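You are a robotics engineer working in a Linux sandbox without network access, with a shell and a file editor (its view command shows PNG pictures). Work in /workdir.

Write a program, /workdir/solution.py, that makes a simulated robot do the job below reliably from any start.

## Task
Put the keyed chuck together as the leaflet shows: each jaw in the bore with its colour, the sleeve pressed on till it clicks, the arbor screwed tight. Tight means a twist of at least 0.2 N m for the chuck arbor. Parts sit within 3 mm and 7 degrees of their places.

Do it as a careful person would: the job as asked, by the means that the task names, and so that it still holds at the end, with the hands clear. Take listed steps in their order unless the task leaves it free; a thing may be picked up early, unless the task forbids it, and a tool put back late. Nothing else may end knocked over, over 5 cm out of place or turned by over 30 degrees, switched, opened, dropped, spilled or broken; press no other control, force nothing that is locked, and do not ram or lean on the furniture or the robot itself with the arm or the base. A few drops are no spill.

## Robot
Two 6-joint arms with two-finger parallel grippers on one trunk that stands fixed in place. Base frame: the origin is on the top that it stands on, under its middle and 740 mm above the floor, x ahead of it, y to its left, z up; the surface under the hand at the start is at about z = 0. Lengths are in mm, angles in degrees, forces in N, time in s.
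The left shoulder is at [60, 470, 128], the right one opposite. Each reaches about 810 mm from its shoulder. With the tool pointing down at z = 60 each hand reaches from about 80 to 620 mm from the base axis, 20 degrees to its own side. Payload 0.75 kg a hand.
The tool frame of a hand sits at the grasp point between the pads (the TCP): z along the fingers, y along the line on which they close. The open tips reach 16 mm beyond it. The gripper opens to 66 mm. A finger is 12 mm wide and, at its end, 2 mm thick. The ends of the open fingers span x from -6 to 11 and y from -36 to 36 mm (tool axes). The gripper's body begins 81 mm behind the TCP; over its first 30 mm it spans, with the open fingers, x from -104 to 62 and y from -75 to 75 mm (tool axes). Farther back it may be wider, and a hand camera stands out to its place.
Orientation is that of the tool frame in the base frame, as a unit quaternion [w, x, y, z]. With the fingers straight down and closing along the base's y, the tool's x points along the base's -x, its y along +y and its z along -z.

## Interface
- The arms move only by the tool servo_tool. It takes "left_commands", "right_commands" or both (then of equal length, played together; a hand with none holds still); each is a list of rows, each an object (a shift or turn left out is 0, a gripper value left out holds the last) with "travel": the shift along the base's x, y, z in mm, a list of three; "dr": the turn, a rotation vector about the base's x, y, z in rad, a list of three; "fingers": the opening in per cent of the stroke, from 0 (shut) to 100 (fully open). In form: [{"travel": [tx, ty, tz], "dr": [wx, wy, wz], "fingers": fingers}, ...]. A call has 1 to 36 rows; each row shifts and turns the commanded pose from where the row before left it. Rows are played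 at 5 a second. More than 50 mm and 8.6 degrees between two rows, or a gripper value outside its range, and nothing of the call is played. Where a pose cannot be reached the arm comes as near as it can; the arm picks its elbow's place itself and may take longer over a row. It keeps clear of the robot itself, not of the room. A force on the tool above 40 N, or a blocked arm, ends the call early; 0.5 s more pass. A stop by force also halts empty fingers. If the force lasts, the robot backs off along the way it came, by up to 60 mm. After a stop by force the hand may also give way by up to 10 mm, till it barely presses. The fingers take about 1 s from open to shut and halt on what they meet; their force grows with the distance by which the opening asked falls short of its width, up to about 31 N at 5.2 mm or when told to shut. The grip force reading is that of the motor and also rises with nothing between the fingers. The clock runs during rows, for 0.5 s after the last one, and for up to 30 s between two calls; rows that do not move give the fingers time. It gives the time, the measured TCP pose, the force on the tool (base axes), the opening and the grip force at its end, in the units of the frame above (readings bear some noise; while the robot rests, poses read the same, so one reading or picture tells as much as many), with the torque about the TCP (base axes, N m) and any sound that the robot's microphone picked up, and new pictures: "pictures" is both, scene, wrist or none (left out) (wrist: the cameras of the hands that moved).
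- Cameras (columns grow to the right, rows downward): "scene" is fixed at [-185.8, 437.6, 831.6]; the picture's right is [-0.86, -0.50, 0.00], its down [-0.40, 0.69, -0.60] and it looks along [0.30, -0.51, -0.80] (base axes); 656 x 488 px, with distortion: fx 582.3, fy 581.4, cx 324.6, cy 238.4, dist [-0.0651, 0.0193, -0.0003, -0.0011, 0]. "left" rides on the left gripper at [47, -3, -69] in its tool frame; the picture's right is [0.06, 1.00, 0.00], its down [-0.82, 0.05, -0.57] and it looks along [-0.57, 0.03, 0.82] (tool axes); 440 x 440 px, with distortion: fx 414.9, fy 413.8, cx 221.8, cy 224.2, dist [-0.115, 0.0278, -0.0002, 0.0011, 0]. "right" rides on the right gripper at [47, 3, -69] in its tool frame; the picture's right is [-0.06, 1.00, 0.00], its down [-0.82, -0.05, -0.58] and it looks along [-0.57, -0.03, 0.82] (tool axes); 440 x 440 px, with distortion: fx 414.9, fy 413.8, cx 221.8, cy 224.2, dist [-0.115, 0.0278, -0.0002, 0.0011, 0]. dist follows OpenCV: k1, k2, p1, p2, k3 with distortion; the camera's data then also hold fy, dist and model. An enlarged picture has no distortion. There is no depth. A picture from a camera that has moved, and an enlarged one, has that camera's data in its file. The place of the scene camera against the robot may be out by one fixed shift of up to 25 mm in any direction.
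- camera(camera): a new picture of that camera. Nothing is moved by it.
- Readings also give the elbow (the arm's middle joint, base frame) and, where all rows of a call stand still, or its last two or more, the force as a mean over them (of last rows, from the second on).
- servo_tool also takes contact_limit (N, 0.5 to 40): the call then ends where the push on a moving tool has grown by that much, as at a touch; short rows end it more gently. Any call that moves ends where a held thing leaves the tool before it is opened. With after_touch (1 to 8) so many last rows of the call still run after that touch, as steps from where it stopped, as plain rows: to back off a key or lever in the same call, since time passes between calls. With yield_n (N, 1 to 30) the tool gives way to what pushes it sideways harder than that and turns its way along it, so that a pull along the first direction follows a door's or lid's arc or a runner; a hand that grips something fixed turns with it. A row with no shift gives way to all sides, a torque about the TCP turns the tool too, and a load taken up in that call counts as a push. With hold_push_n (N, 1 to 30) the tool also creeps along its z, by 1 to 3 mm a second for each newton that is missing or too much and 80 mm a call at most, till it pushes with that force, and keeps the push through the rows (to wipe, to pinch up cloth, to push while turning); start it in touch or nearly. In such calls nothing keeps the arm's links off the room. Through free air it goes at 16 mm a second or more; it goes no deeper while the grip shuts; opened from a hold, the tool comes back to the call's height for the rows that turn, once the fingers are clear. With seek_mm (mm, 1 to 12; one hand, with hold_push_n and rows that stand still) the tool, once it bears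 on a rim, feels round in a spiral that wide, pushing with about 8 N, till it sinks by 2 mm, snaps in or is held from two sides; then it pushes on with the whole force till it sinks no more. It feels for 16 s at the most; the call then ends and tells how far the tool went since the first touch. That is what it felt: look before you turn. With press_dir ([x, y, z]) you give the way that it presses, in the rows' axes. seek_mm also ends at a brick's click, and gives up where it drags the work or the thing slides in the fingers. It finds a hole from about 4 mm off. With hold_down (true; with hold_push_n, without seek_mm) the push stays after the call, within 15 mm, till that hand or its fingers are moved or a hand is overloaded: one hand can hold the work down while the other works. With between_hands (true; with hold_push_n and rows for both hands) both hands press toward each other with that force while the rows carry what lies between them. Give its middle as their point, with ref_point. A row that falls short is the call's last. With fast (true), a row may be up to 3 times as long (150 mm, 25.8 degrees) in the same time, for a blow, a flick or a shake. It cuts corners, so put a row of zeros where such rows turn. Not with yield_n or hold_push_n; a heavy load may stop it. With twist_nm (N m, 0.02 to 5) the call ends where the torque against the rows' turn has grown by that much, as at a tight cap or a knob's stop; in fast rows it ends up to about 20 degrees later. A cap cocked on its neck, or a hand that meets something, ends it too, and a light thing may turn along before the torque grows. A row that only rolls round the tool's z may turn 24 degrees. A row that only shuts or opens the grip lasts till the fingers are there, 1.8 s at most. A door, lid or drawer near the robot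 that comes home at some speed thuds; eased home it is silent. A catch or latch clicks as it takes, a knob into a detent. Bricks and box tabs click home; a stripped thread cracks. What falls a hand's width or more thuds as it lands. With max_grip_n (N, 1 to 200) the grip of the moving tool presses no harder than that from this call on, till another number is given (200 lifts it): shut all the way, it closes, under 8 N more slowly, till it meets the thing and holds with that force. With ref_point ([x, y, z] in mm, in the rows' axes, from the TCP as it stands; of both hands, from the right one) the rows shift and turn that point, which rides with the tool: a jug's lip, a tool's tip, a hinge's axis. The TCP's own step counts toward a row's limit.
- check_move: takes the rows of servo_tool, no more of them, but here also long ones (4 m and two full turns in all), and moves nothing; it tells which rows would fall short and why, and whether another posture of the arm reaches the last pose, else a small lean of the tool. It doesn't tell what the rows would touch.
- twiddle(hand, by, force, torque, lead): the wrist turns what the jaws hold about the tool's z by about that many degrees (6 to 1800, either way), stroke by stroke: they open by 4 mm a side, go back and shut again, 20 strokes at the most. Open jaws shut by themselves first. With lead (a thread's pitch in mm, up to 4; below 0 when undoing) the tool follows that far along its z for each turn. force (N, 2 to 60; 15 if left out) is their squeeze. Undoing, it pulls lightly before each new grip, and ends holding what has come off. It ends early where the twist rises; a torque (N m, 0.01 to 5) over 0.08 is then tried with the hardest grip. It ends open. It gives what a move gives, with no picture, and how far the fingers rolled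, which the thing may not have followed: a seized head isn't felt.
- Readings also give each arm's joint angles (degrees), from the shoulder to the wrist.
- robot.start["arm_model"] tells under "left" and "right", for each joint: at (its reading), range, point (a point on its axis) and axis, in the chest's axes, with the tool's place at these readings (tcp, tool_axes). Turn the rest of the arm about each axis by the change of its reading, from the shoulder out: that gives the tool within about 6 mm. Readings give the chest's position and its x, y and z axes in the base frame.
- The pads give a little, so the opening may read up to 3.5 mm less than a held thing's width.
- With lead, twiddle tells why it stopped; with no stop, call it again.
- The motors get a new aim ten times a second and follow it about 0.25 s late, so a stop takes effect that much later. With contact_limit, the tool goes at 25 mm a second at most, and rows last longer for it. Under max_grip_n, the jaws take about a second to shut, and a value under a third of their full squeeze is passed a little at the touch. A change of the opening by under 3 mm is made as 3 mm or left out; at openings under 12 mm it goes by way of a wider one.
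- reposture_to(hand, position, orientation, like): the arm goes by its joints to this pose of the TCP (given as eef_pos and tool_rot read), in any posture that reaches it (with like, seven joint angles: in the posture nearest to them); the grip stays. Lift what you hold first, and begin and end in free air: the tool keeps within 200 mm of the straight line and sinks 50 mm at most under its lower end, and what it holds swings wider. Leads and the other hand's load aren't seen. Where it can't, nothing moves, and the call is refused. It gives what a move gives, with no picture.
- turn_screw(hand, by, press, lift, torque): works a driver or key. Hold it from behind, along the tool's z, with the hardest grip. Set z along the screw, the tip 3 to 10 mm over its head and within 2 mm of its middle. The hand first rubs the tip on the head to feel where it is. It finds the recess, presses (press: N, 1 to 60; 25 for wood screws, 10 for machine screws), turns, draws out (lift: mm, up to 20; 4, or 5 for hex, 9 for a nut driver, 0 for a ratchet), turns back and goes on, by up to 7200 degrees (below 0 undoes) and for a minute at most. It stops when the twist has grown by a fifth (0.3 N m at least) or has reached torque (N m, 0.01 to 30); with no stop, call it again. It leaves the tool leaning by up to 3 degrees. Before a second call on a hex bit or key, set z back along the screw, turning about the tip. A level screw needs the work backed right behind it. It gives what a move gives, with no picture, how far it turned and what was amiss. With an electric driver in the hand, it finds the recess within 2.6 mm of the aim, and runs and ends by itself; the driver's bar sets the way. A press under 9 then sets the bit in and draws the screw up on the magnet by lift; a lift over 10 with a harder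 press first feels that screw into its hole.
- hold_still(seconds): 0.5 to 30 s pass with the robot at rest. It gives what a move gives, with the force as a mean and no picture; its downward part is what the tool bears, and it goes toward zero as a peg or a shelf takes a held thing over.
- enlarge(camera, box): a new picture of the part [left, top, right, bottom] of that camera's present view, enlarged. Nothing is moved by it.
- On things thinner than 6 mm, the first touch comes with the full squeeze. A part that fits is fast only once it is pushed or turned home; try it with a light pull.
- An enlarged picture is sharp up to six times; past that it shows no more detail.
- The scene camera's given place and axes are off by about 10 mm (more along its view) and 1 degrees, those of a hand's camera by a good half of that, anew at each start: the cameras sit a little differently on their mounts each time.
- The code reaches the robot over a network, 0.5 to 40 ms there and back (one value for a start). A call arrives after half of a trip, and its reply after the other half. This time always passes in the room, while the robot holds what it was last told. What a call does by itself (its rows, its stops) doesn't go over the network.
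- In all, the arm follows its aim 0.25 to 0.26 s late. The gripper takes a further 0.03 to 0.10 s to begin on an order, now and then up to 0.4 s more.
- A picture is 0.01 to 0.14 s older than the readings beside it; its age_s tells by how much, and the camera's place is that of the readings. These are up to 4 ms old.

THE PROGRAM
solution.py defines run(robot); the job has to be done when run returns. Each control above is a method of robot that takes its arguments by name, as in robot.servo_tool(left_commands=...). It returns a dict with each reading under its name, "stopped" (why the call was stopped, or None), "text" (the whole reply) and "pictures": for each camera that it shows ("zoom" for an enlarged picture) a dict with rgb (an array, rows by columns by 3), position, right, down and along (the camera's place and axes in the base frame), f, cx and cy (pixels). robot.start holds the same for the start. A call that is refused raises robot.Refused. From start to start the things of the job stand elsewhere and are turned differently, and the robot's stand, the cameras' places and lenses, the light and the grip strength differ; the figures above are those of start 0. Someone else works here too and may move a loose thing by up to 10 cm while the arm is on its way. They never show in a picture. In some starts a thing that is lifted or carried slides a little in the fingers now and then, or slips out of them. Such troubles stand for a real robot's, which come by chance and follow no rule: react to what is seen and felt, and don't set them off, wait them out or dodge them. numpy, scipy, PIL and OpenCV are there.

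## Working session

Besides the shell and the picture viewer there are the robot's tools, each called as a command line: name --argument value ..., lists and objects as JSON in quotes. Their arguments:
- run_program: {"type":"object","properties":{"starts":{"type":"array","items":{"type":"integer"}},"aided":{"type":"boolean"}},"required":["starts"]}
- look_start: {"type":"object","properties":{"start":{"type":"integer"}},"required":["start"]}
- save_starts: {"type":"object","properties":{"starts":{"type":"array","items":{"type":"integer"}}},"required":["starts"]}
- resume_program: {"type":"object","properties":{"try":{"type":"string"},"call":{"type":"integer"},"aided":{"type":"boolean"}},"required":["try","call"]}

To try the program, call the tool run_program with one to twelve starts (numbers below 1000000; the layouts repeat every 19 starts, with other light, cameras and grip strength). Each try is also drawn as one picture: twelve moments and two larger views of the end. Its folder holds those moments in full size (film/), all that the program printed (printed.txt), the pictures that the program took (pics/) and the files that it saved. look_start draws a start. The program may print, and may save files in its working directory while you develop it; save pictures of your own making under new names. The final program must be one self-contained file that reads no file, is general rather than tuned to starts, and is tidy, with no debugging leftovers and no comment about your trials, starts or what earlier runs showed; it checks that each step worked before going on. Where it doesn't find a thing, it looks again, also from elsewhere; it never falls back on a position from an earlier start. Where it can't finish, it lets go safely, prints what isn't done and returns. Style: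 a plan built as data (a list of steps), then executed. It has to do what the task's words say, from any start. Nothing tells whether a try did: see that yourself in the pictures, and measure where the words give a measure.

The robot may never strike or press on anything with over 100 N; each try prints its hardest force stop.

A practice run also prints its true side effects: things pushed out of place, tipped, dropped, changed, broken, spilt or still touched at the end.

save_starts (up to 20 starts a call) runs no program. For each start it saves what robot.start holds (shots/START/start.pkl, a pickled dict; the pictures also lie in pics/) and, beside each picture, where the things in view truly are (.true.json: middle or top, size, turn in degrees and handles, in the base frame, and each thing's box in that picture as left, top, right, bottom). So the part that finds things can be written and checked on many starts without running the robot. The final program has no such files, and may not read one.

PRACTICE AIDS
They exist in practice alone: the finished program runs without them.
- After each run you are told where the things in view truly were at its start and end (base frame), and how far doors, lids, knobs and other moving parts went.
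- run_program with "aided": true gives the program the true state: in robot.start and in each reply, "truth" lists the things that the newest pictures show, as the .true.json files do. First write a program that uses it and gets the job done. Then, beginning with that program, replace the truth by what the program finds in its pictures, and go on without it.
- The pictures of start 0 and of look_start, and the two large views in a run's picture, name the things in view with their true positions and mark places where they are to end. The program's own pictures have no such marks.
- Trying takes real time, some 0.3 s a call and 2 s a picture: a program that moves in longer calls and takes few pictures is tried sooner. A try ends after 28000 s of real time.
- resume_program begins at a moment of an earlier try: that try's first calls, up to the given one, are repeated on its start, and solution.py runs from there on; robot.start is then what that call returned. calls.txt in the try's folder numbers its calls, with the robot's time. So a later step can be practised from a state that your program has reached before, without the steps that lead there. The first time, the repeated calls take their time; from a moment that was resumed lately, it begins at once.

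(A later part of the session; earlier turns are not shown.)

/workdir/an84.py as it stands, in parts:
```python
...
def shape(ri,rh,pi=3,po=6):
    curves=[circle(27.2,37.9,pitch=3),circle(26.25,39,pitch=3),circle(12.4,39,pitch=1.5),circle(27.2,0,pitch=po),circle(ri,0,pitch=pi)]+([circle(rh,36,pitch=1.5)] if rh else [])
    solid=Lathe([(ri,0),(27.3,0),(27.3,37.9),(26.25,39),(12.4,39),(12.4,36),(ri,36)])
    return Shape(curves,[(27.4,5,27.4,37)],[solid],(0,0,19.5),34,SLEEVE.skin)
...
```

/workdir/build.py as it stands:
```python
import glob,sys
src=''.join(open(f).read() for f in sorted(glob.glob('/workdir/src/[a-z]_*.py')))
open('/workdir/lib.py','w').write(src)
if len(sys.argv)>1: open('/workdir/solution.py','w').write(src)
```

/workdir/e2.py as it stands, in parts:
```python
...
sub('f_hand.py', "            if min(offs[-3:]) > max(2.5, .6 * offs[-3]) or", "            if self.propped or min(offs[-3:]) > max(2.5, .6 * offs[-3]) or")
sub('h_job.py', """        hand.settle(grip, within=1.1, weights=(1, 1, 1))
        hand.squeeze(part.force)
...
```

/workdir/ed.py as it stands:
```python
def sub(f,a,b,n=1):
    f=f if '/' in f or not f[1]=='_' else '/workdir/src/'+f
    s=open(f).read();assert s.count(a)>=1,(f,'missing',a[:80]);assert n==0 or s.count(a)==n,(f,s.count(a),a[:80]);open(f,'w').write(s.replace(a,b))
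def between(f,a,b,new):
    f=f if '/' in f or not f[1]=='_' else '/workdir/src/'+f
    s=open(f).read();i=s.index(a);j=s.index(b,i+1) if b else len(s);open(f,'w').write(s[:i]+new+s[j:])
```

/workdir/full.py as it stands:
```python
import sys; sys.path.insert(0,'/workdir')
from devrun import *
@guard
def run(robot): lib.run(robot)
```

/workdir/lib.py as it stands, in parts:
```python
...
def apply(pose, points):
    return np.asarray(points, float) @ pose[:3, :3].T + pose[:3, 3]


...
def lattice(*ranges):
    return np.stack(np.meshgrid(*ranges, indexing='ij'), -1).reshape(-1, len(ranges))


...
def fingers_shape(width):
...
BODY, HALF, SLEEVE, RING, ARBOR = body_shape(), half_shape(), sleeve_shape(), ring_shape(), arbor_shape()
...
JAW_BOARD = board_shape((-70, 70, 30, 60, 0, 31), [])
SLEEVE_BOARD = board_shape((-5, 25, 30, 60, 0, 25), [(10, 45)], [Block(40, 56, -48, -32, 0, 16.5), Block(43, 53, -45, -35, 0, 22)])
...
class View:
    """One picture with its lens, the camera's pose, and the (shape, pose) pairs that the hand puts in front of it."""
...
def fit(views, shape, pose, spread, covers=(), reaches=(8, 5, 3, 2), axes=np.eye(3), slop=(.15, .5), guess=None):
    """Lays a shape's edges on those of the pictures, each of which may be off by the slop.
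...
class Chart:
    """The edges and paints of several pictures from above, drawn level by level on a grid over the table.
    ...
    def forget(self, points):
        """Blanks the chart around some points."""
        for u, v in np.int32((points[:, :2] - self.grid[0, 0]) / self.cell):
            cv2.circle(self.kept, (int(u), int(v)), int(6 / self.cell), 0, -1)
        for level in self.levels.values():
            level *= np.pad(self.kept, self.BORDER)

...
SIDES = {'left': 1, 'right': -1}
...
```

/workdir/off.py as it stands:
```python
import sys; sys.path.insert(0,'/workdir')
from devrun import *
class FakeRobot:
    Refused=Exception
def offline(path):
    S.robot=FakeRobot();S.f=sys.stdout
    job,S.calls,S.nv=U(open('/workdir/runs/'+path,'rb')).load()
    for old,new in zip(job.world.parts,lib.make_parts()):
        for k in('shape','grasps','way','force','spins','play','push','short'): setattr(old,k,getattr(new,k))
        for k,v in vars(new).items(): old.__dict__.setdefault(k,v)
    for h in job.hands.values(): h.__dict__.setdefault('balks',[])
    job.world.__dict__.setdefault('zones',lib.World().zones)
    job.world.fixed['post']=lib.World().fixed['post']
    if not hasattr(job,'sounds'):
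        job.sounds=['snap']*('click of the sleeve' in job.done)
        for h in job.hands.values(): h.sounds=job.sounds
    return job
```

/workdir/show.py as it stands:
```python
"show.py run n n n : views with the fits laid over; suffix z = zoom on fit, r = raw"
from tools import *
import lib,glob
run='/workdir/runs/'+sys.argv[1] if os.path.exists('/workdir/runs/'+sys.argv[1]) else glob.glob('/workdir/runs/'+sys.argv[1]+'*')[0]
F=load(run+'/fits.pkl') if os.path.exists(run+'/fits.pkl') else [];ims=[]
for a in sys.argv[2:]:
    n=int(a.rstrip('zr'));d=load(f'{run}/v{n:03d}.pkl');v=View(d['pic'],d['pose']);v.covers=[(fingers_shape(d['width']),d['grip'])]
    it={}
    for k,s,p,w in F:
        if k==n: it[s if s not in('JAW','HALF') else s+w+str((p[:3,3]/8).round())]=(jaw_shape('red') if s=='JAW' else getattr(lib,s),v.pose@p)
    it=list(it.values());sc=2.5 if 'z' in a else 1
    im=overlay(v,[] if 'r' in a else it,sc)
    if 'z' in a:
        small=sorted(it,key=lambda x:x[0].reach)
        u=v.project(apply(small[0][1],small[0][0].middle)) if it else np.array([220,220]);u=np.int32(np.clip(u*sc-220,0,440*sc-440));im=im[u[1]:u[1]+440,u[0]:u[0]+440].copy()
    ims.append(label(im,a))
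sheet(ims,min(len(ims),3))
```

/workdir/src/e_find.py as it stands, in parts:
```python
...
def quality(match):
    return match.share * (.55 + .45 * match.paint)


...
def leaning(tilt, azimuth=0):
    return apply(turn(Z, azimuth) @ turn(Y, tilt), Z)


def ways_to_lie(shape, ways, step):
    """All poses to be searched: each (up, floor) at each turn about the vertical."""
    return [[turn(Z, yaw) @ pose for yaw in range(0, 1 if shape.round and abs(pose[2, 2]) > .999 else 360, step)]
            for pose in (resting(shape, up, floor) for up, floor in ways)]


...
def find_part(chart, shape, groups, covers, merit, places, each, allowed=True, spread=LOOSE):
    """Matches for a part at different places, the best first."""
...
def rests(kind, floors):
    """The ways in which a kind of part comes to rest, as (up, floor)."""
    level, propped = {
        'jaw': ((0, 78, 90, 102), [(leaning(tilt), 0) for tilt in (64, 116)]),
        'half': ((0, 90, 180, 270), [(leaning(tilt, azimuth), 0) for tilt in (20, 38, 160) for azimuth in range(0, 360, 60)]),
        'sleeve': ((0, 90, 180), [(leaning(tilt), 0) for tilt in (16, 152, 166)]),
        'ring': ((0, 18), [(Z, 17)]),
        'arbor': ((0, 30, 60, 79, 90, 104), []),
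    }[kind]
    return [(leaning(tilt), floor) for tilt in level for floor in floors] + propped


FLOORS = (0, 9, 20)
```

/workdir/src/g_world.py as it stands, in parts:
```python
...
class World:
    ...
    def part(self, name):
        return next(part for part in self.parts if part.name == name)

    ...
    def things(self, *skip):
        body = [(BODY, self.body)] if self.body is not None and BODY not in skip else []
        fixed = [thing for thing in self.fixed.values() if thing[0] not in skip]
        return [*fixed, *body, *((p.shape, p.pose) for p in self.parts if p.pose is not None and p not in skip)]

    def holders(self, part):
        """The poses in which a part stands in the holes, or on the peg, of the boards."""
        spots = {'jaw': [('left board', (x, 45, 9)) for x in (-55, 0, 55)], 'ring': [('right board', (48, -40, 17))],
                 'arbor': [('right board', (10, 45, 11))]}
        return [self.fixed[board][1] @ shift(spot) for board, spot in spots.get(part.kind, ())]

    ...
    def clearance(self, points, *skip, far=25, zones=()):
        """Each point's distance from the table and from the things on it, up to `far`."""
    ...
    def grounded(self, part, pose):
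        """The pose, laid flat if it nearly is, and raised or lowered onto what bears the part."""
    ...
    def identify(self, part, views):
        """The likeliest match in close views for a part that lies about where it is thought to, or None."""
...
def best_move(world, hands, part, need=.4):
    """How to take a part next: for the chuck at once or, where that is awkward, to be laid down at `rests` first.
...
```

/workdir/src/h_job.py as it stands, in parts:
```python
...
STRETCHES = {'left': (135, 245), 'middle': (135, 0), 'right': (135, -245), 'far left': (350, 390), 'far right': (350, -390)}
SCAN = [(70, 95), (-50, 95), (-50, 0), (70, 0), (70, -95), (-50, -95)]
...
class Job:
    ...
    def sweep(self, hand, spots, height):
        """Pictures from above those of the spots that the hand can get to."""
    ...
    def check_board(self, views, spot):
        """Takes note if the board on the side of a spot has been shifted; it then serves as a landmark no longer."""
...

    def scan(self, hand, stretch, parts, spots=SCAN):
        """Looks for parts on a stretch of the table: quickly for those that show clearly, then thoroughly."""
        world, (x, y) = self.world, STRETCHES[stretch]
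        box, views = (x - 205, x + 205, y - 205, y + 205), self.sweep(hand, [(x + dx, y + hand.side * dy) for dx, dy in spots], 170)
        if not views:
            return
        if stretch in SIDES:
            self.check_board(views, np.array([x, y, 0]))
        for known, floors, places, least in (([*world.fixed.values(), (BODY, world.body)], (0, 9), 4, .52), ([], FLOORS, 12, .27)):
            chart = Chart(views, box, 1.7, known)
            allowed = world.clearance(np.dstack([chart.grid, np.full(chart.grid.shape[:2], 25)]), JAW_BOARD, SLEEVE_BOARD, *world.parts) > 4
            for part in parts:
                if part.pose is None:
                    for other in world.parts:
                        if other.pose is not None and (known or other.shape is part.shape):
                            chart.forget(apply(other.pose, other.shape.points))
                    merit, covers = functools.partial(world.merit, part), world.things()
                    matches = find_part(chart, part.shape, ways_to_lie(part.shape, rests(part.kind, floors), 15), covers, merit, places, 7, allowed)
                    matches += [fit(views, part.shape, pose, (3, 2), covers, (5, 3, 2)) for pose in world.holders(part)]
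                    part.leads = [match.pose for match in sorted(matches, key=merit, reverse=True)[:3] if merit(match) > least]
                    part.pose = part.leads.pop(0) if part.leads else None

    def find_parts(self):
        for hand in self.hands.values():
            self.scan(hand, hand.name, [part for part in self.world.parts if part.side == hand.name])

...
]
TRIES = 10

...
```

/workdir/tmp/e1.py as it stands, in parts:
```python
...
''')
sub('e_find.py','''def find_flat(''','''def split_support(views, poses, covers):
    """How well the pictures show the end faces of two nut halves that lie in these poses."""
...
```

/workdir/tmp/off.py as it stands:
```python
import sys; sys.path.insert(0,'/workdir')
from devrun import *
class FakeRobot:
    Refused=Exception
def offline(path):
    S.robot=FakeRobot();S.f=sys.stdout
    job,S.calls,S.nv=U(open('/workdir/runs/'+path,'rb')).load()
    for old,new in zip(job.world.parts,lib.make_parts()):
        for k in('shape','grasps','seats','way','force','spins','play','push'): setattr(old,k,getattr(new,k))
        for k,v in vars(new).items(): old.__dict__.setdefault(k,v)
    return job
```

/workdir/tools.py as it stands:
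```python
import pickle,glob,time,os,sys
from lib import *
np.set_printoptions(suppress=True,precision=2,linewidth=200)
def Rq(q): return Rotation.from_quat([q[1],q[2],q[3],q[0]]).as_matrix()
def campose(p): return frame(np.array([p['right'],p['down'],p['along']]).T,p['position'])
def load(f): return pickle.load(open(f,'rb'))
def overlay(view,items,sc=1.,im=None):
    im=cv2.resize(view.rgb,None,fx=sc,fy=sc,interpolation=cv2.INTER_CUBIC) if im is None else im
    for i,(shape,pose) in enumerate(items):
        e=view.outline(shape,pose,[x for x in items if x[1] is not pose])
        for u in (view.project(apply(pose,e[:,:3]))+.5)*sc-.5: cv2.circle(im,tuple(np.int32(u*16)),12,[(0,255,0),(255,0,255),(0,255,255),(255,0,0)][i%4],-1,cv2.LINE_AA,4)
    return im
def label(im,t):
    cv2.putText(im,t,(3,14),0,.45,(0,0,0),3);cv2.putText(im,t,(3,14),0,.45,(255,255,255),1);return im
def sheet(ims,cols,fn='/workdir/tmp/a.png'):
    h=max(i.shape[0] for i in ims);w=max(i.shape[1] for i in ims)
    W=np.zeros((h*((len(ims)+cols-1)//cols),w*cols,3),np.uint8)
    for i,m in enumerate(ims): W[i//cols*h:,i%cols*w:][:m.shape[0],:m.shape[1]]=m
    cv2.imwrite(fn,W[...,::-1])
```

```bash
cd /workdir; W=170 ./s 071_start118 "STEP\|TROUBLE\|MOVE\|DROP\|found\|scan" | awk -F: '$1>300 && $1<560' | head -70
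```

```text
340:[312 716s] STEP second nut half real1227
346:[316 726s]    found HALF 0.10 [252. 308.  21.] t81;
347:[316 726s]    found HALF 0.23 [253. 294.  18.] t92; 0.20 [252. 304.  18.] t92;
348:[316 726s]    found HALF 0.14 [252. 294.  19.] t90; 0.13 [251. 304.  19.] t90;
351:[320 742s]    found HALF 0.34 [261. 206.  25.] t103;
352:[320 742s]    found HALF 0.32 [260. 223.  19.] t101; 0.25 [262. 210.  17.] t101;
353:[320 742s]    found HALF 0.15 [259. 223.  20.] t91; 0.14 [262. 208.  20.] t90;
356:[324 759s]    found HALF 0.11 [248. 222.  34.] t100;
357:[324 759s]    found HALF 0.13 [264. 199.  19.] t86; 0.11 [236. 217.  19.] t85;
358:[324 759s]    found HALF 0.17 [235. 218.  19.] t90; 0.13 [263. 200.  20.] t90;
361:[328 780s]    found HALF 0.26 [252. 294.  18.] t91;
362:[328 780s]    found HALF 0.23 [252. 315.  16.] t88; 0.20 [254. 294.  15.] t88;
363:[328 780s]    found HALF 0.30 [254. 292.  20.] t89; 0.30 [252. 315.  20.] t89;
366:[332 798s]    found HALF 0.23 [251. 317.  23.] t91;
367:[332 798s]    found HALF 0.21 [252. 314.  17.] t91; 0.19 [254. 300.  17.] t88;
368:[332 798s]    found HALF 0.25 [252. 315.  20.] t89; 0.23 [254. 300.  19.] t89;
370:[332 798s] scan left    cpu358
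372:[356 842s]    found HALF 0.15 [260. 169.  24.] t73; 0.12 [135.  73.  13.] t18; 0.06 [227. 179.   6.] t175;
373:[356 842s]    found HALF 0.28 [264. 187.  22.] t85; 0.25 [266. 167.  15.] t87; 0.24 [262. 222.   9.] t107;
375:[360 876s]    found HALF 0.22 [265. 174.  23.] t87;
376:[360 876s]    found HALF 0.24 [265. 174.  19.] t87; 0.13 [263. 206.   8.] t91;
377:[360 876s]    found HALF 0.13 [266. 175.  21.] t90; 0.12 [263. 203.  21.] t90;
379:[360 876s] scan left    cpu394
380:[378 907s]    found HALF 0.17 [132. -23.  21.] t90; 0.15 [ 184. -127.   22.] t88; 0.10 [187.  16.  13.] t42;
381:[378 907s]    found HALF 0.26 [ 182. -129.   17.] t87; 0.23 [ 142. -123.   12.] t10; 0.20 [266. 173.  31.] t87;
382:[378 907s] scan left    cpu419
383:[394 956s]    found HALF 0.13 [217. 298.  12.] t9; 0.12 [257. 317.  19.] t86; 0.07 [162. 483.  22.] t79;
384:[394 956s]    found HALF 0.33 [253. 300.  18.] t93; 0.26 [330. 219.  13.] t74; 0.25 [251. 315.  23.] t90;
386:[398 986s]    found HALF 0.24 [251. 316.  16.] t92;
387:[398 986s]    found HALF 0.20 [255. 279.  21.] t88; 0.15 [252. 316.  19.] t87;
388:[398 986s]    found HALF 0.27 [250. 318.  19.] t89; 0.27 [254. 280.  20.] t89;
391:[402 1006s]    found HALF 0.07 [251. 313.  18.] t92;
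392:[402 1006s]    found HALF 0.10 [252. 313.  20.] t87; 0.10 [256. 278.  20.] t88;
393:[402 1006s]    found HALF 0.17 [255. 279.  20.] t89; 0.17 [251. 318.  20.] t89;
395:[402 1006s] scan right    cpu471
397:[427 1051s]    found HALF 0.17 [ 162. -276.   16.] t95; 0.09 [ 122. -218.   15.] t9; 0.09 [ 137. -207.    6.] t176;
398:[427 1051s]    found HALF 0.31 [ 132. -123.   19.] t170; 0.26 [ 147. -135.   19.] t172; 0.21 [ 181. -132.   15.] t90;
400:[431 1085s]    found HALF 0.00 [ 130. -117.   20.] t166;
401:[431 1085s]    found HALF 0.13 [ 143. -138.   14.] t176; 0.05 [ 118. -131.    9.] t16;
402:[431 1085s]    found HALF 0.10 [ 143. -138.   14.] t180; 0.06 [ 122. -124.   14.] t0;
404:[431 1085s] scan right    cpu508
405:[451 1120s]    found HALF 0.22 [ 177. -261.    7.] t66; 0.14 [ 167. -462.   20.] t82; 0.13 [ 167. -479.   21.] t81;
406:[451 1120s]    found HALF 0.25 [ 182. -228.    9.] t66; 0.24 [ 182. -229.    9.] t66; 0.22 [ 177. -261.    7.] t66;
407:[451 1120s] TROUBLE the second nut half was not found on the table
409:[453 1141s] STEP second nut half real2013
455:[457 1153s] TROUBLE the second nut half is not on the chuck
457:[459 1157s] STEP second nut half real2025
462:[459 1157s] scan left    cpu533
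463:[478 1185s]    found HALF 0.17 [131. -21.  22.] t95; 0.13 [127. -29.  20.] t36; 0.09 [144. -26.  18.] t30;
464:[478 1185s]    found HALF 0.31 [ 181. -128.   21.] t89; 0.26 [ 144. -125.   13.] t167; 0.21 [266. 171.  18.] t84;
466:[483 1219s]    found HALF 0.10 [ 182. -132.   15.] t87;
467:[483 1219s]    found HALF 0.15 [ 182. -130.   18.] t92;
468:[483 1219s]    found HALF 0.22 [ 182. -129.   19.] t89;
470:[483 1219s] scan left    cpu565
472:[508 1259s]    found HALF 0.14 [260. 168.  24.] t74; 0.13 [133.  71.  10.] t8; 0.08 [211. 303.  14.] t177;
473:[508 1259s]    found HALF 0.35 [328. 208.  10.] t106; 0.28 [264. 189.  23.] t85; 0.26 [262. 225.   9.] t107;
475:[512 1290s]    found HALF 0.18 [332. 219.  10.] t102;
476:[512 1290s]    found HALF 0.15 [330. 188.  22.] t95; 0.11 [330. 210.  23.] t87;
477:[512 1290s]    found HALF 0.12 [330. 187.  21.] t91; 0.11 [330. 212.  21.] t90;
480:[516 1304s]    found HALF 0.07 [256. 173.  23.] t83;
481:[516 1304s]    found HALF 0.18 [265. 175.  17.] t92; 0.18 [263. 192.  20.] t88;
482:[516 1304s]    found HALF 0.21 [262. 193.  20.] t88; 0.14 [265. 175.  20.] t90;
484:[516 1304s] scan right    cpu606
487:[541 1345s]    found HALF 0.17 [ 162. -276.   17.] t94; 0.10 [ 123. -219.   15.] t9; 0.09 [ 115. -206.   14.] t10;
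488:[541 1345s]    found HALF 0.29 [ 122. -129.   18.] t177; 0.23 [ 150. -134.   14.] t166; 0.23 [ 307. -137.    9.] t76;
490:[545 1376s]    found HALF 0.04 [ 116. -126.   19.] t173;
491:[545 1376s]    found HALF 0.23 [ 127. -141.   20.] t93; 0.21 [ 133. -126.   12.] t170;
492:[545 1376s]    found HALF 0.23 [ 134. -126.   13.] t179; 0.23 [ 125. -148.   14.] t180;
494:[545 1376s] scan left    cpu641
495:[562 1411s]    found HALF 0.13 [253. 314.  14.] t87; 0.12 [217. 297.  13.] t14; 0.07 [159. 467.  19.] t75;
```

```bash
cd /workdir; cat an84.py | head -40; sed -n 376,381p runs/071_start118/out.txt | cut -c1-200; python - <<'E'
import pickle,glob
for f in sorted(glob.glob('/workdir/runs/071_start118/v*.pkl')):
    d=pickle.load(open(f,'rb'))
    if 360<=d['call']<=378: print(f[-8:],d['call'],d['hand'],d['pose'][:3,3].round(),[(t['centre'],t['yaw'],t.get('tilt')) for t in d['truth'] or [] if 'half' in t['name']])
E
```

```text
from bench import *
def mk(run,v):
    call=load(f'runs/{run}/v{v[0]:03d}.pkl')['call'];ck=max(int(f.split('_')[-1][:-4]) for f in glob.glob(f'runs/{run}/ck_[0-9]*.pkl') if int(f.split('_')[-1][:-4])<=call)
    return dict(run=run,v=v,ck=ck,name='sleeve')
CS=[mk(r,v) for r,v in(('070_start125',(281,282)),('070_start126',(156,157)),('070_start127',(172,173)),('070_start128',(164,165)),('070_start128',(180,181)),('067_start96',(157,158)),('070_start125',(265,266)),('070_start125',(293,294)),('070_start126',(172,173)),('070_start127',(203,204)))]+[c for c in C if c['name']=='sleeve'][::14]
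def shape(ri,rh,pi=3,po=6):
    curves=[circle(27.2,37.9,pitch=3),circle(26.25,39,pitch=3),circle(12.4,39,pitch=1.5),circle(27.2,0,pitch=po),circle(ri,0,pitch=pi)]+([circle(rh,36,pitch=1.5)] if rh else [])
    solid=Lathe([(ri,0),(27.3,0),(27.3,37.9),(26.25,39),(12.4,39),(12.4,36),(ri,36)])
    return Shape(curves,[(27.4,5,27.4,37)],[solid],(0,0,19.5),34,SLEEVE.skin)
if __name__=='__main__':
  for c in CS:
    w,part,views,middle,t=case(c);cov=w.things(part);print(c['run'],c['v'],t['tilt'],end=': ')
    for sh in(shape(26.1,13.3,1.2),shape(26.1,13.3,1.2,12),shape(26.1,13,1.2),shape(25.9,13.3,1.2),shape(26.3,13.3,1.2),shape(26.1,12.6,1.2)):
        r=[]
        for flip in(0,180):
            best=0
            for az in(range(0,360,60) if t['tilt']%90>5 and t['tilt']%90<85 or 80<t['tilt']<100 else [0]):
                g=shift(t['at'])@turn(Z,az)@turn(Y,t['tilt']+flip)@shift(-sh.middle);g=views[0].slide(sh,g,12,cov)
                m=fit(views,sh,g,(12,5),cov,(8,5,4,3,2,2));best=max(best,quality(m))
            r.append(best)
        print(f'{r[0]:.2f}/{r[1]:.2f}',end='  ')
    print()
[360 876s]    found HALF 0.24 [265. 174.  19.] t87; 0.13 [263. 206.   8.] t91;
[360 876s]    found HALF 0.13 [266. 175.  21.] t90; 0.12 [263. 203.  21.] t90;
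[360 876s]    fit identify HALF v[147, 148] sh0.46 p0.01 n249 d[-0.1 -0.5  2.3] r[2.6 0.4 0.1]
[360 876s] scan left    cpu394
[378 907s]    found HALF 0.17 [132. -23.  21.] t90; 0.15 [ 184. -127.   22.] t88; 0.10 [187.  16.  13.] t42;
[378 907s]    found HALF 0.26 [ 182. -129.   17.] t87; 0.23 [ 142. -123.   12.] t10; 0.20 [266. 173.  31.] t87;
v148.pkl 360 left [214. 270. 157.] [([155.0, -2.0, 67.0], -112.0, 0), ([132.0, -31.0, 22.0], -83.0, 97)]
v149.pkl 362 left [246. 112. 257.] [([155.0, -2.0, 67.0], -112.0, 0), ([132.0, -31.0, 22.0], -83.0, 97)]
v150.pkl 364 left [169. 121. 258.] [([155.0, -2.0, 67.0], -112.0, 0), ([132.0, -31.0, 22.0], -83.0, 97)]
v151.pkl 366 left [ 66. 113. 259.] [([155.0, -2.0, 67.0], -112.0, 0), ([132.0, -31.0, 22.0], -83.0, 97)]
v152.pkl 368 left [ 70.  33. 258.] [([155.0, -2.0, 67.0], -112.0, 0), ([132.0, -31.0, 22.0], -83.0, 97)]
v153.pkl 370 left [169.  41. 257.] [([155.0, -2.0, 67.0], -112.0, 0), ([132.0, -31.0, 22.0], -83.0, 97)]
v154.pkl 372 left [246.  33. 260.] [([155.0, -2.0, 67.0], -112.0, 0), ([132.0, -31.0, 22.0], -83.0, 97)]
v155.pkl 374 left [180. -48. 253.] [([155.0, -2.0, 67.0], -112.0, 0), ([132.0, -31.0, 22.0], -83.0, 97)]
v156.pkl 376 left [154. -59. 257.] [([155.0, -2.0, 67.0], -112.0, 0), ([132.0, -31.0, 22.0], -83.0, 97)]
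v157.pkl 378 left [ 95. -48. 255.] [([155.0, -2.0, 67.0], -112.0, 0), ([132.0, -31.0, 22.0], -83.0, 97)]
```

```bash
cd /workdir; python show.py 071_start118 152 153 155 156 157 151; cat bench.py | head -30
```

```text
import os;os.environ['OMP_NUM_THREADS']='1';os.environ['OPENBLAS_NUM_THREADS']='1'
from off import *
import functools,cv2;cv2.setNumThreads(1)
C=pickle.load(open('tmp/cases.pkl','rb'))
def case(c):
    job=offline(f"{c['run']}/ck_{c['ck']}.pkl");w=job.world;part=w.part(c['name']);part.pose=None;part.on_body=None
    D=[load(f"runs/{c['run']}/v{n:03d}.pkl") for n in c['v']];views=[]
    for d in D:
        v=View(d['pic'],d['pose']);v.covers=[(fingers_shape(d['width']),d['grip'])];views.append(v)
    middle=np.mean([v.pose[:3,3]+165*v.pose[:3,2] for v in views],0)
    T=(D[0]['truth'] or [])+(D[1]['truth'] or [])
    refs=[]
    for nme,key in(('jaw board','left board'),('sleeve board','right board'),('chuck body',None)):
        for t in tr(nme,T+[dict(name='')])[:1]:
            p=w.fixed[key][1] if key else w.body
            o=p[:2,3]-t['centre'][:2]
            if norm(o)<25: refs.append((norm(p[:2,3]-middle[:2]),o))
    off=min(refs,key=lambda r:r[0])[1] if refs else np.zeros(2)
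    ts=[t for t in T if TN[c['name']] in t['name']]
    t=min(ts,key=lambda t:norm(np.array(t['centre'][:2])+off-middle[:2]),default=None)
    if t is not None:
        t=dict(t,at=np.array(t['centre'])+np.r_[off,0])
        if norm(t['at'][:2]-middle[:2])>32: t=None
    return w,part,views,middle,t
def chosen(): return [c for i,c in enumerate(C) if c['drop'] or c['name'].split()[-1]=='arbor' or (c['name'].endswith('half') and i%2) or i%8==0]
def cands(c):
    w,part,views,middle,t=case(c)
    covers,merit=w.things(part),functools.partial(w.merit,part)
    chart=Chart(views,(middle[0]-55,middle[0]+55,middle[1]-55,middle[1]+55),1)
    near,floors=norm(chart.grid-middle[:2],axis=2)<22,FLOORS[:2+(norm((middle-w.body[:3,3])[:2])<90)]
```

View /workdir/tmp/a.png

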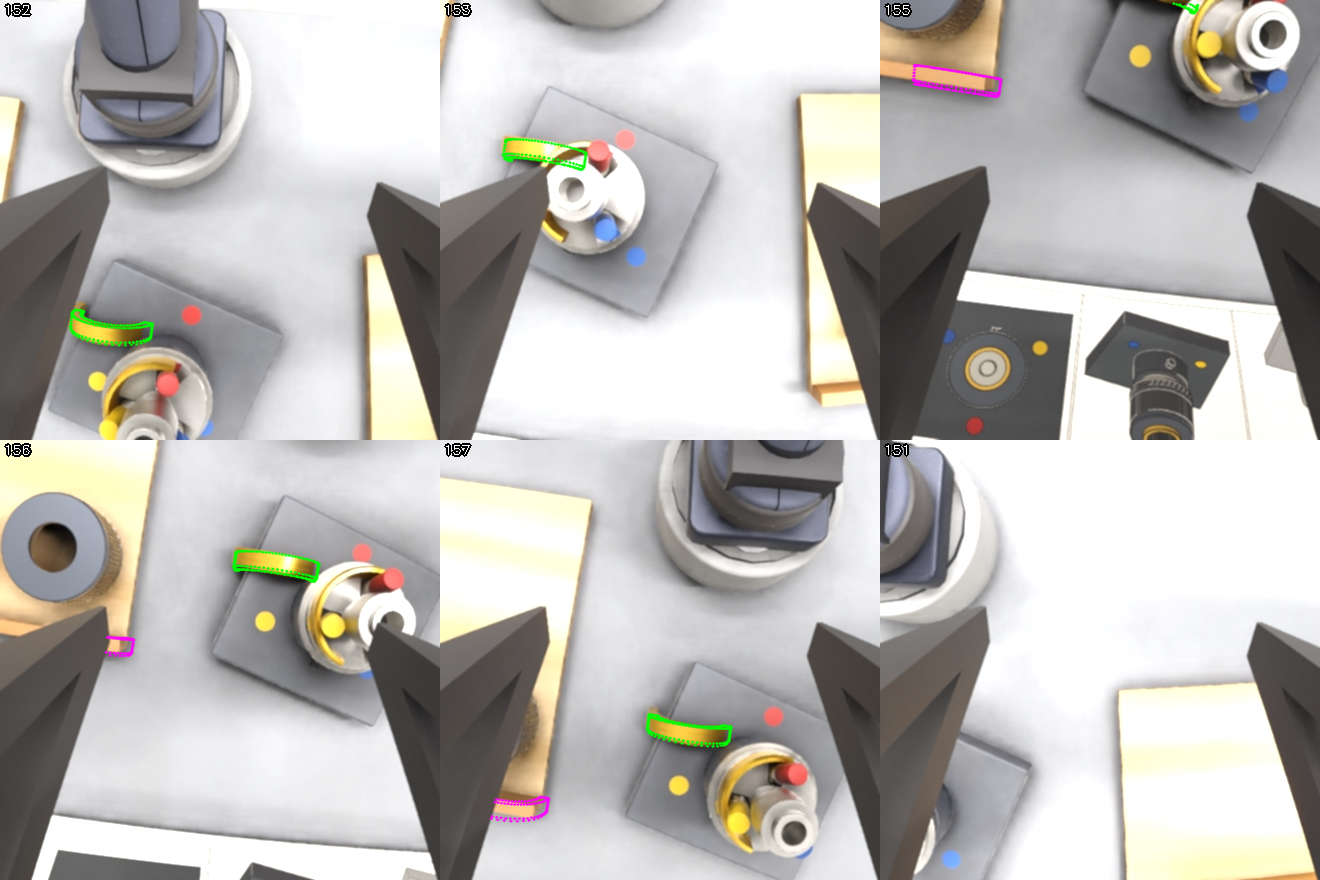

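```bash
cd /workdir; python - <<'E'
from ed import *
sub('e_find.py',"""        'half': ((0, 90, 180, 270), [(leaning(tilt, azimuth), 0) for tilt in (20, 38, 160) for azimuth in range(0, 360, 60)]),""",
"""        'half': ((0, 90, 180, 270), [(leaning(*lean), 0) for lean in (*lattice((20, 38, 160), range(0, 360, 60)), (90, 22), (90, -22))]),""")
E
python build.py; cat > an90.py <<'E'
from bench import *
run='071_start118'
job=offline(run+'/ck_312.pkl');w=job.world;part=w.part('second nut half');part.pose=None
views=[]
for n in range(149,158):
    d=load(f'runs/{run}/v{n:03d}.pkl');v=View(d['pic'],d['pose']);v.covers=[(fingers_shape(d['width']),d['grip'])];views.append(v)
box=(-70,340,-205,205)
for known,floors,places in (([*w.fixed.values(),(BODY,w.body)],(0,9),4),([],FLOORS,12)):
    chart=Chart(views,box,1.7,known)
    allowed=w.clearance(np.dstack([chart.grid,np.full(chart.grid.shape[:2],25)]),JAW_BOARD,SLEEVE_BOARD,*w.parts)>4
    for o in w.parts:
        if o.pose is not None and (known or o.shape is part.shape): chart.forget(apply(o.pose,o.shape.points))
    merit,cov=functools.partial(w.merit,part),w.things()
    ms=lib.find_part(chart,part.shape,ways_to_lie(part.shape,rests(part.kind,floors),15),cov,merit,places,7,allowed)
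    for m in ms[:4]: print(f'{merit(m):.2f} {quality(m):.2f}',pp(m.pose),apply(m.pose,part.shape.middle).round())
    if known: part.pose=ms[0].pose;m=w.identify(part,[views[3],views[7]]);print('ident',merit(m),pp(m.pose));best=m;part.pose=None
part.pose=w.grounded(part,best.pose)
m=lib.best_move(w,job.hands.values(),part);print(m and (m.cost,m.hand.name,gp(m.grip),m.grasp.width,m.rests and pp(m.rests[0])))
E
time python an90.py
```

```text
0.17 0.50 [125.1 -21.1  10.4] t96@-6 x46 [132. -20.  22.]
0.14 0.24 [132.4 -24.1   8.8] t79@4 x-117 [135. -28.  21.]
0.10 0.15 [118.2 -17.4  15.7] t27@-137 x-45 [125. -28.  20.]
0.06 0.11 [219.  183.7  18. ] t165@-99 x-55 [226. 172.  16.]
ident 0.5064994502697652 [125.3 -22.2   8.9] t96@-7 x-86
0.29 0.33 [334.8 181.9   0.2] t105@176 x166 [327. 183.  11.]
0.26 0.29 [ 177.3 -128.3    4.4] t87@-7 x153 [ 182. -129.   17.]
0.23 0.27 [ 136.  -134.7    9.4] t10@62 x61 [ 142. -123.   12.]
0.18 0.23 [267.4 171.4  -3.3] t68@6 x173 [267. 172.  10.]
(np.float64(12.725505457918446), 'right', '[136.1 -48.7  20.7] lean34@-26 y-123', 4.2, [])
real	1m25.666s
user	1m20.720s
sys	0m0.389s
```

```bash
cd /workdir; python - <<'E'
from ed import *
between('h_job.py',"""    def scan(self, hand, stretch, parts, spots=SCAN):""","""    def find_parts(self):""",'''    def scan(self, hand, stretch, parts, spots=SCAN):
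        """Looks for parts on a stretch of the table: quickly for those that show clearly, then thoroughly."""
        world, (x, y), hints = self.world, STRETCHES[stretch], {}
        box, views = (x - 205, x + 205, y - 205, y + 205), self.sweep(hand, [(x + dx, y + hand.side * dy) for dx, dy in spots], 170)
        if not views:
            return
        if stretch in SIDES:
            self.check_board(views, np.array([x, y, 0]))
        for known, floors, places, least in (([*world.fixed.values(), (BODY, world.body)], (0, 9), 4, .52), ([], FLOORS, 12, .27)):
            chart = Chart(views, box, 1.7, known)
            allowed = world.clearance(np.dstack([chart.grid, np.full(chart.grid.shape[:2], 25)]), JAW_BOARD, SLEEVE_BOARD, *world.parts) > 4
            for part in [part for part in parts if part.pose is None]:
                for other in world.parts:
                    if other.pose is not None and (known or other.shape is part.shape):
                        chart.forget(apply(other.pose, other.shape.points))
                merit, covers = functools.partial(world.merit, part), world.things()
                matches = find_part(chart, part.shape, ways_to_lie(part.shape, rests(part.kind, floors), 15), covers, merit, places, 7, allowed)
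                matches += [fit(views, part.shape, pose, (3, 2), covers, (5, 3, 2)) for pose in world.holders(part)]
                matches.sort(key=merit, reverse=True)
                part.leads = [match.pose for match in matches[:3] if merit(match) > least] + hints.get(part, [])
                part.pose = part.leads.pop(0) if part.leads else None
                hints[part] = [match.pose for match in matches[:1] if merit(match) > .15]

''')
sub('h_job.py',"TRIES = 10","TRIES = 12")
E
python build.py; cp full.py solution.py
```

```text
(no output)
```

run_program --starts '[134,135,136,137,138,139,140,141]'

```text
start 134: the program ran to its end; ended at 1415 s after 634 calls; force stops 0; side effects: none; picture: runs/072_start134/film.png
truly, at the start (base frame, mm): chuck body on its stand middle [128.0, 9.0, 50.0], turned 64.0 degrees; red chuck jaw middle [205.0, 335.0, 36.0], turned -81.0 degrees; yellow chuck jaw middle [214.0, 281.0, 36.0], turned -81.0 degrees; blue chuck jaw middle [222.0, 227.0, 36.0], turned -81.0 degrees; split nut half middle [80.0, 243.0, 12.0], turned -108.0 degrees; split nut half middle [172.0, 225.0, 14.0], turned -96.0 degrees; back ring middle [89.0, -253.0, 20.0], turned -78.0 degrees; knurled sleeve middle [158.0, -118.0, 28.0], turned -142.0 degrees; chuck arbor middle [126.0, -314.0, 13.0], turned -12.0 degrees; chuck leaflet middle [412.0, 16.0, 133.0], turned -88.0 degrees; sleeve board middle [119.0, -198.0, 13.0], turned -78.0 degrees; jaw board middle [169.0, 274.0, 16.0], turned -81.0 degrees
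truly, at the end (base frame, mm): chuck body on its stand middle [128.0, 9.0, 50.0], turned 64.0 degrees; yellow chuck jaw middle [129.0, -3.0, 56.0], turned -86.0 degrees; blue chuck jaw middle [138.0, 16.0, 56.0], turned -90.0 degrees; split nut half middle [134.0, 21.0, 67.0], turned 64.0 degrees; split nut half middle [122.0, -3.0, 67.0], turned -114.0 degrees; back ring middle [128.0, 9.0, 99.0], turned -84.0 degrees; knurled sleeve middle [128.0, 9.0, 76.0], turned -157.0 degrees; chuck arbor middle [128.0, 9.0, 120.0], turned -19.0 degrees; jaw board middle [169.0, 274.0, 16.0], turned -81.0 degrees; sleeve board middle [119.0, -198.0, 13.0], turned -78.0 degrees
the chuck is assembled

start 135: the program ran to its end; ended at 1254 s after 536 calls; force stops 0; side effects: none; picture: runs/072_start135/film.png
truly, at the start (base frame, mm): chuck body on its stand middle [194.0, 22.0, 50.0], turned 153.0 degrees; red chuck jaw middle [186.0, 313.0, 36.0], turned -74.0 degrees; yellow chuck jaw middle [202.0, 260.0, 36.0], turned -74.0 degrees; blue chuck jaw middle [217.0, 207.0, 36.0], turned -74.0 degrees; split nut half middle [60.0, 306.0, 14.0], turned 83.0 degrees; split nut half middle [138.0, 164.0, 14.0], turned 107.0 degrees; back ring middle [137.0, -263.0, 20.0], turned -81.0 degrees; knurled sleeve middle [179.0, -155.0, 28.0], turned 9.0 degrees; chuck arbor middle [2.0, -210.0, 13.0], turned 121.0 degrees; chuck leaflet middle [406.0, -45.0, 133.0], turned -86.0 degrees; jaw board middle [159.0, 248.0, 16.0], turned -74.0 degrees; sleeve board middle [170.0, -209.0, 13.0], turned -81.0 degrees
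truly, at the end (base frame, mm): chuck body on its stand middle [194.0, 22.0, 50.0], turned 153.0 degrees; red chuck jaw middle [188.0, 11.0, 56.0], turned 97.0 degrees; yellow chuck jaw middle [206.0, 23.0, 56.0], turned 136.0 degrees; blue chuck jaw middle [187.0, 33.0, 56.0], turned 100.0 degrees; split nut half middle [205.0, 16.0, 67.0], turned -27.0 degrees; split nut half middle [182.0, 27.0, 67.0], turned 154.0 degrees; back ring middle [193.0, 22.0, 99.0], turned -77.0 degrees; knurled sleeve middle [194.0, 22.0, 76.0], turned -39.0 degrees; chuck arbor middle [194.0, 22.0, 120.0], turned -100.0 degrees; jaw board middle [158.0, 248.0, 16.0], turned -74.0 degrees; sleeve board middle [170.0, -209.0, 13.0], turned -81.0 degrees; chuck leaflet middle [406.0, -45.0, 133.0], turned -86.0 degrees
the chuck is assembled

start 136: the program ran to its end; ended at 1332 s after 568 calls; force stops 0; side effects: none; picture: runs/072_start136/film.png
truly, at the start (base frame, mm): chuck body on its stand middle [129.0, 21.0, 50.0], turned 116.0 degrees; red chuck jaw middle [169.0, 286.0, 36.0], turned -106.0 degrees; yellow chuck jaw middle [154.0, 233.0, 36.0], turned -106.0 degrees; blue chuck jaw middle [139.0, 180.0, 36.0], turned -106.0 degrees; split nut half middle [38.0, 264.0, 14.0], turned -25.0 degrees; split nut half middle [99.0, 194.0, 14.0], turned -30.0 degrees; back ring middle [77.0, -243.0, 20.0], turned -102.0 degrees; knurled sleeve middle [69.0, -167.0, 28.0], turned 163.0 degrees; chuck leaflet middle [367.0, 51.0, 133.0], turned -95.0 degrees; sleeve board middle [126.0, -204.0, 13.0], turned -102.0 degrees; jaw board middle [111.0, 246.0, 16.0], turned -106.0 degrees
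truly, at the end (base frame, mm): chuck body on its stand middle [129.0, 22.0, 50.0], turned 116.0 degrees; red chuck jaw middle [117.0, 16.0, 56.0], turned -41.0 degrees; blue chuck jaw middle [130.0, 34.0, 56.0], turned -2.0 degrees; split nut half middle [135.0, 10.0, 67.0], turned -62.0 degrees; split nut half middle [123.0, 32.0, 67.0], turned 118.0 degrees; back ring middle [129.0, 21.0, 99.0], turned -108.0 degrees; knurled sleeve middle [129.0, 22.0, 76.0], turned -169.0 degrees; chuck arbor middle [129.0, 22.0, 120.0], turned 143.0 degrees; jaw board middle [111.0, 247.0, 16.0], turned -106.0 degrees; sleeve board middle [126.0, -204.0, 13.0], turned -102.0 degrees; chuck leaflet middle [367.0, 51.0, 133.0], turned -95.0 degrees
the chuck is assembled

start 137: the program ran to its end; ended at 1727 s after 729 calls; force stops 0; side effects: none; picture: runs/072_start137/film.png
truly, at the start (base frame, mm): chuck body on its stand middle [160.0, 9.0, 50.0], turned 68.0 degrees; red chuck jaw middle [212.0, 291.0, 36.0], turned -85.0 degrees; yellow chuck jaw middle [217.0, 236.0, 36.0], turned -85.0 degrees; blue chuck jaw middle [222.0, 182.0, 36.0], turned -85.0 degrees; split nut half middle [164.0, 212.0, 14.0], turned -177.0 degrees; split nut half middle [106.0, 147.0, 14.0], turned -112.0 degrees; back ring middle [37.0, -238.0, 20.0], turned -97.0 degrees; knurled sleeve middle [133.0, -141.0, 28.0], turned -87.0 degrees; chuck arbor middle [55.0, -311.0, 14.0], turned -103.0 degrees; chuck leaflet middle [415.0, 40.0, 133.0], turned -94.0 degrees; jaw board middle [172.0, 232.0, 16.0], turned -85.0 degrees; sleeve board middle [83.0, -195.0, 13.0], turned -97.0 degrees
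truly, at the end (base frame, mm): chuck body on its stand middle [160.0, 10.0, 50.0], turned 68.0 degrees; yellow chuck jaw middle [162.0, -3.0, 56.0], turned 30.0 degrees; blue chuck jaw middle [170.0, 18.0, 56.0], turned -179.0 degrees; split nut half middle [165.0, 21.0, 67.0], turned 67.0 degrees; split nut half middle [156.0, -2.0, 67.0], turned -113.0 degrees; back ring middle [160.0, 9.0, 99.0], turned -60.0 degrees; knurled sleeve middle [160.0, 10.0, 76.0], turned -45.0 degrees; chuck arbor middle [160.0, 10.0, 120.0], turned -105.0 degrees; jaw board middle [172.0, 233.0, 16.0], turned -84.0 degrees; sleeve board middle [83.0, -195.0, 13.0], turned -97.0 degrees; chuck leaflet middle [415.0, 40.0, 133.0], turned -94.0 degrees
first nut half: the first nut half is no longer where it was
second nut half: the left arm was stopped: stopped in row 6 (left hand): the held thing left the tool; the commanded pose is now the measured one
second nut half: the left arm was stopped: stopped in row 6 (left hand): the held thing left the tool; the commanded pose is now the measured one
the chuck is assembled

start 138: the program ran to its end; ended at 1191 s after 517 calls; force stops 0; side effects: none; picture: runs/072_start138/film.png
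truly, at the start (base frame, mm): chuck body on its stand middle [179.0, 37.0, 50.0], turned -169.0 degrees; red chuck jaw middle [163.0, 293.0, 36.0], turned -80.0 degrees; yellow chuck jaw middle [173.0, 238.0, 36.0], turned -80.0 degrees; blue chuck jaw middle [183.0, 184.0, 36.0], turned -80.0 degrees; split nut half middle [99.0, 214.0, 14.0], turned -124.0 degrees; split nut half middle [173.0, 138.0, 13.0], turned 66.0 degrees; back ring middle [106.0, -245.0, 20.0], turned -70.0 degrees; knurled sleeve middle [139.0, -112.0, 28.0], turned -44.0 degrees; chuck arbor middle [210.0, -178.0, 39.0], turned 103.0 degrees; chuck leaflet middle [405.0, -8.0, 133.0], turned -79.0 degrees; jaw board middle [129.0, 230.0, 16.0], turned -80.0 degrees; sleeve board middle [127.0, -186.0, 13.0], turned -70.0 degrees
truly, at the end (base frame, mm): chuck body on its stand middle [178.0, 37.0, 50.0], turned -169.0 degrees; red chuck jaw middle [181.0, 24.0, 56.0], turned -133.0 degrees; yellow chuck jaw middle [188.0, 45.0, 56.0], turned 8.0 degrees; split nut half middle [166.0, 34.0, 67.0], turned -167.0 degrees; split nut half middle [190.0, 39.0, 67.0], turned 10.0 degrees; back ring middle [178.0, 36.0, 99.0], turned -110.0 degrees; knurled sleeve middle [178.0, 37.0, 76.0], turned -60.0 degrees; chuck arbor middle [178.0, 37.0, 120.0], turned -107.0 degrees; jaw board middle [129.0, 230.0, 16.0], turned -80.0 degrees; sleeve board middle [127.0, -187.0, 13.0], turned -70.0 degrees
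the chuck is assembled

start 139: the program ran to its end; ended at 1158 s after 498 calls; force stops 0; side effects: none; picture: runs/072_start139/film.png
truly, at the start (base frame, mm): chuck body on its stand middle [132.0, 1.0, 50.0], turned -102.0 degrees; red chuck jaw middle [191.0, 301.0, 36.0], turned -81.0 degrees; yellow chuck jaw middle [200.0, 246.0, 36.0], turned -81.0 degrees; blue chuck jaw middle [208.0, 192.0, 36.0], turned -81.0 degrees; split nut half middle [137.0, 134.0, 12.0], turned 169.0 degrees; split nut half middle [140.0, 333.0, 14.0], turned -74.0 degrees; back ring middle [86.0, -255.0, 20.0], turned -104.0 degrees; knurled sleeve middle [44.0, -151.0, 26.0], turned -137.0 degrees; chuck arbor middle [44.0, -303.0, 14.0], turned -123.0 degrees; chuck leaflet middle [409.0, -48.0, 133.0], turned -84.0 degrees; jaw board middle [155.0, 240.0, 16.0], turned -81.0 degrees; sleeve board middle [136.0, -218.0, 13.0], turned -104.0 degrees
truly, at the end (base frame, mm): chuck body on its stand middle [217.0, -20.0, 50.0], turned -106.0 degrees; red chuck jaw middle [229.0, -23.0, 56.0], turned -136.0 degrees; yellow chuck jaw middle [214.0, -8.0, 56.0], turned 128.0 degrees; blue chuck jaw middle [208.0, -29.0, 56.0], turned -174.0 degrees; split nut half middle [215.0, -32.0, 67.0], turned -102.0 degrees; split nut half middle [221.0, -8.0, 67.0], turned 74.0 degrees; back ring middle [217.0, -20.0, 99.0], turned -69.0 degrees; knurled sleeve middle [217.0, -20.0, 76.0], turned 168.0 degrees; chuck arbor middle [217.0, -20.0, 120.0], turned 108.0 degrees; jaw board middle [155.0, 240.0, 16.0], turned -81.0 degrees; sleeve board middle [136.0, -218.0, 13.0], turned -104.0 degrees; chuck leaflet middle [409.0, -48.0, 133.0], turned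 -84.0 degrees
the chuck is assembled

start 140: the program ran to its end; ended at 1452 s after 618 calls; force stops 0; side effects: none; picture: runs/072_start140/film.png
truly, at the start (base frame, mm): chuck body on its stand middle [130.0, 24.0, 50.0], turned 117.0 degrees; red chuck jaw middle [137.0, 316.0, 36.0], turned -62.0 degrees; yellow chuck jaw middle [163.0, 267.0, 36.0], turned -62.0 degrees; blue chuck jaw middle [188.0, 218.0, 36.0], turned -62.0 degrees; split nut half middle [131.0, 149.0, 13.0], turned -5.0 degrees; split nut half middle [83.0, 190.0, 14.0], turned 117.0 degrees; back ring middle [95.0, -231.0, 20.0], turned -81.0 degrees; knurled sleeve middle [160.0, -126.0, 28.0], turned 6.0 degrees; chuck arbor middle [10.0, -201.0, 12.0], turned 176.0 degrees; chuck leaflet middle [403.0, 36.0, 133.0], turned -97.0 degrees; sleeve board middle [127.0, -177.0, 13.0], turned -81.0 degrees; jaw board middle [123.0, 246.0, 16.0], turned -62.0 degrees
truly, at the end (base frame, mm): chuck body on its stand middle [130.0, 24.0, 50.0], turned 117.0 degrees; red chuck jaw middle [119.0, 18.0, 56.0], turned -41.0 degrees; blue chuck jaw middle [131.0, 37.0, 56.0], turned -127.0 degrees; split nut half middle [125.0, 35.0, 67.0], turned 116.0 degrees; split nut half middle [136.0, 13.0, 67.0], turned -64.0 degrees; back ring middle [130.0, 24.0, 99.0], turned -103.0 degrees; knurled sleeve middle [130.0, 24.0, 76.0], turned 57.0 degrees; chuck arbor middle [130.0, 24.0, 120.0], turned -35.0 degrees; jaw board middle [123.0, 246.0, 16.0], turned -62.0 degrees; sleeve board middle [127.0, -177.0, 13.0], turned -81.0 degrees; chuck leaflet middle [403.0, 36.0, 133.0], turned -97.0 degrees
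the chuck is assembled

start 141: the program ran to its end; ended at 1334 s after 578 calls; force stops 0; side effects: none; picture: runs/072_start141/film.png
truly, at the start (base frame, mm): chuck body on its stand middle [147.0, 43.0, 50.0], turned -147.0 degrees; red chuck jaw middle [211.0, 294.0, 36.0], turned -92.0 degrees; yellow chuck jaw middle [210.0, 239.0, 36.0], turned -92.0 degrees; blue chuck jaw middle [208.0, 184.0, 36.0], turned -92.0 degrees; split nut half middle [77.0, 292.0, 14.0], turned 22.0 degrees; split nut half middle [160.0, 288.0, 14.0], turned -108.0 degrees; back ring middle [100.0, -249.0, 20.0], turned -94.0 degrees; knurled sleeve middle [178.0, -149.0, 28.0], turned 154.0 degrees; chuck arbor middle [42.0, -318.0, 13.0], turned 30.0 degrees; chuck leaflet middle [408.0, -48.0, 133.0], turned -82.0 degrees; jaw board middle [165.0, 240.0, 16.0], turned -92.0 degrees; sleeve board middle [143.0, -203.0, 13.0], turned -94.0 degrees
truly, at the end (base frame, mm): chuck body on its stand middle [147.0, 44.0, 50.0], turned -148.0 degrees; red chuck jaw middle [154.0, 33.0, 56.0], turned -5.0 degrees; yellow chuck jaw middle [153.0, 55.0, 56.0], turned 96.0 degrees; split nut half middle [157.0, 50.0, 67.0], turned 29.0 degrees; split nut half middle [136.0, 38.0, 67.0], turned -151.0 degrees; back ring middle [147.0, 44.0, 99.0], turned -91.0 degrees; knurled sleeve middle [147.0, 44.0, 76.0], turned 95.0 degrees; chuck arbor middle [147.0, 44.0, 120.0], turned -17.0 degrees; jaw board middle [165.0, 241.0, 16.0], turned -92.0 degrees; sleeve board middle [143.0, -204.0, 13.0], turned -94.0 degrees; chuck leaflet middle [408.0, -48.0, 133.0], turned -82.0 degrees
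first nut half: the fingers did not close properly on the first nut half
the chuck is assembled
```

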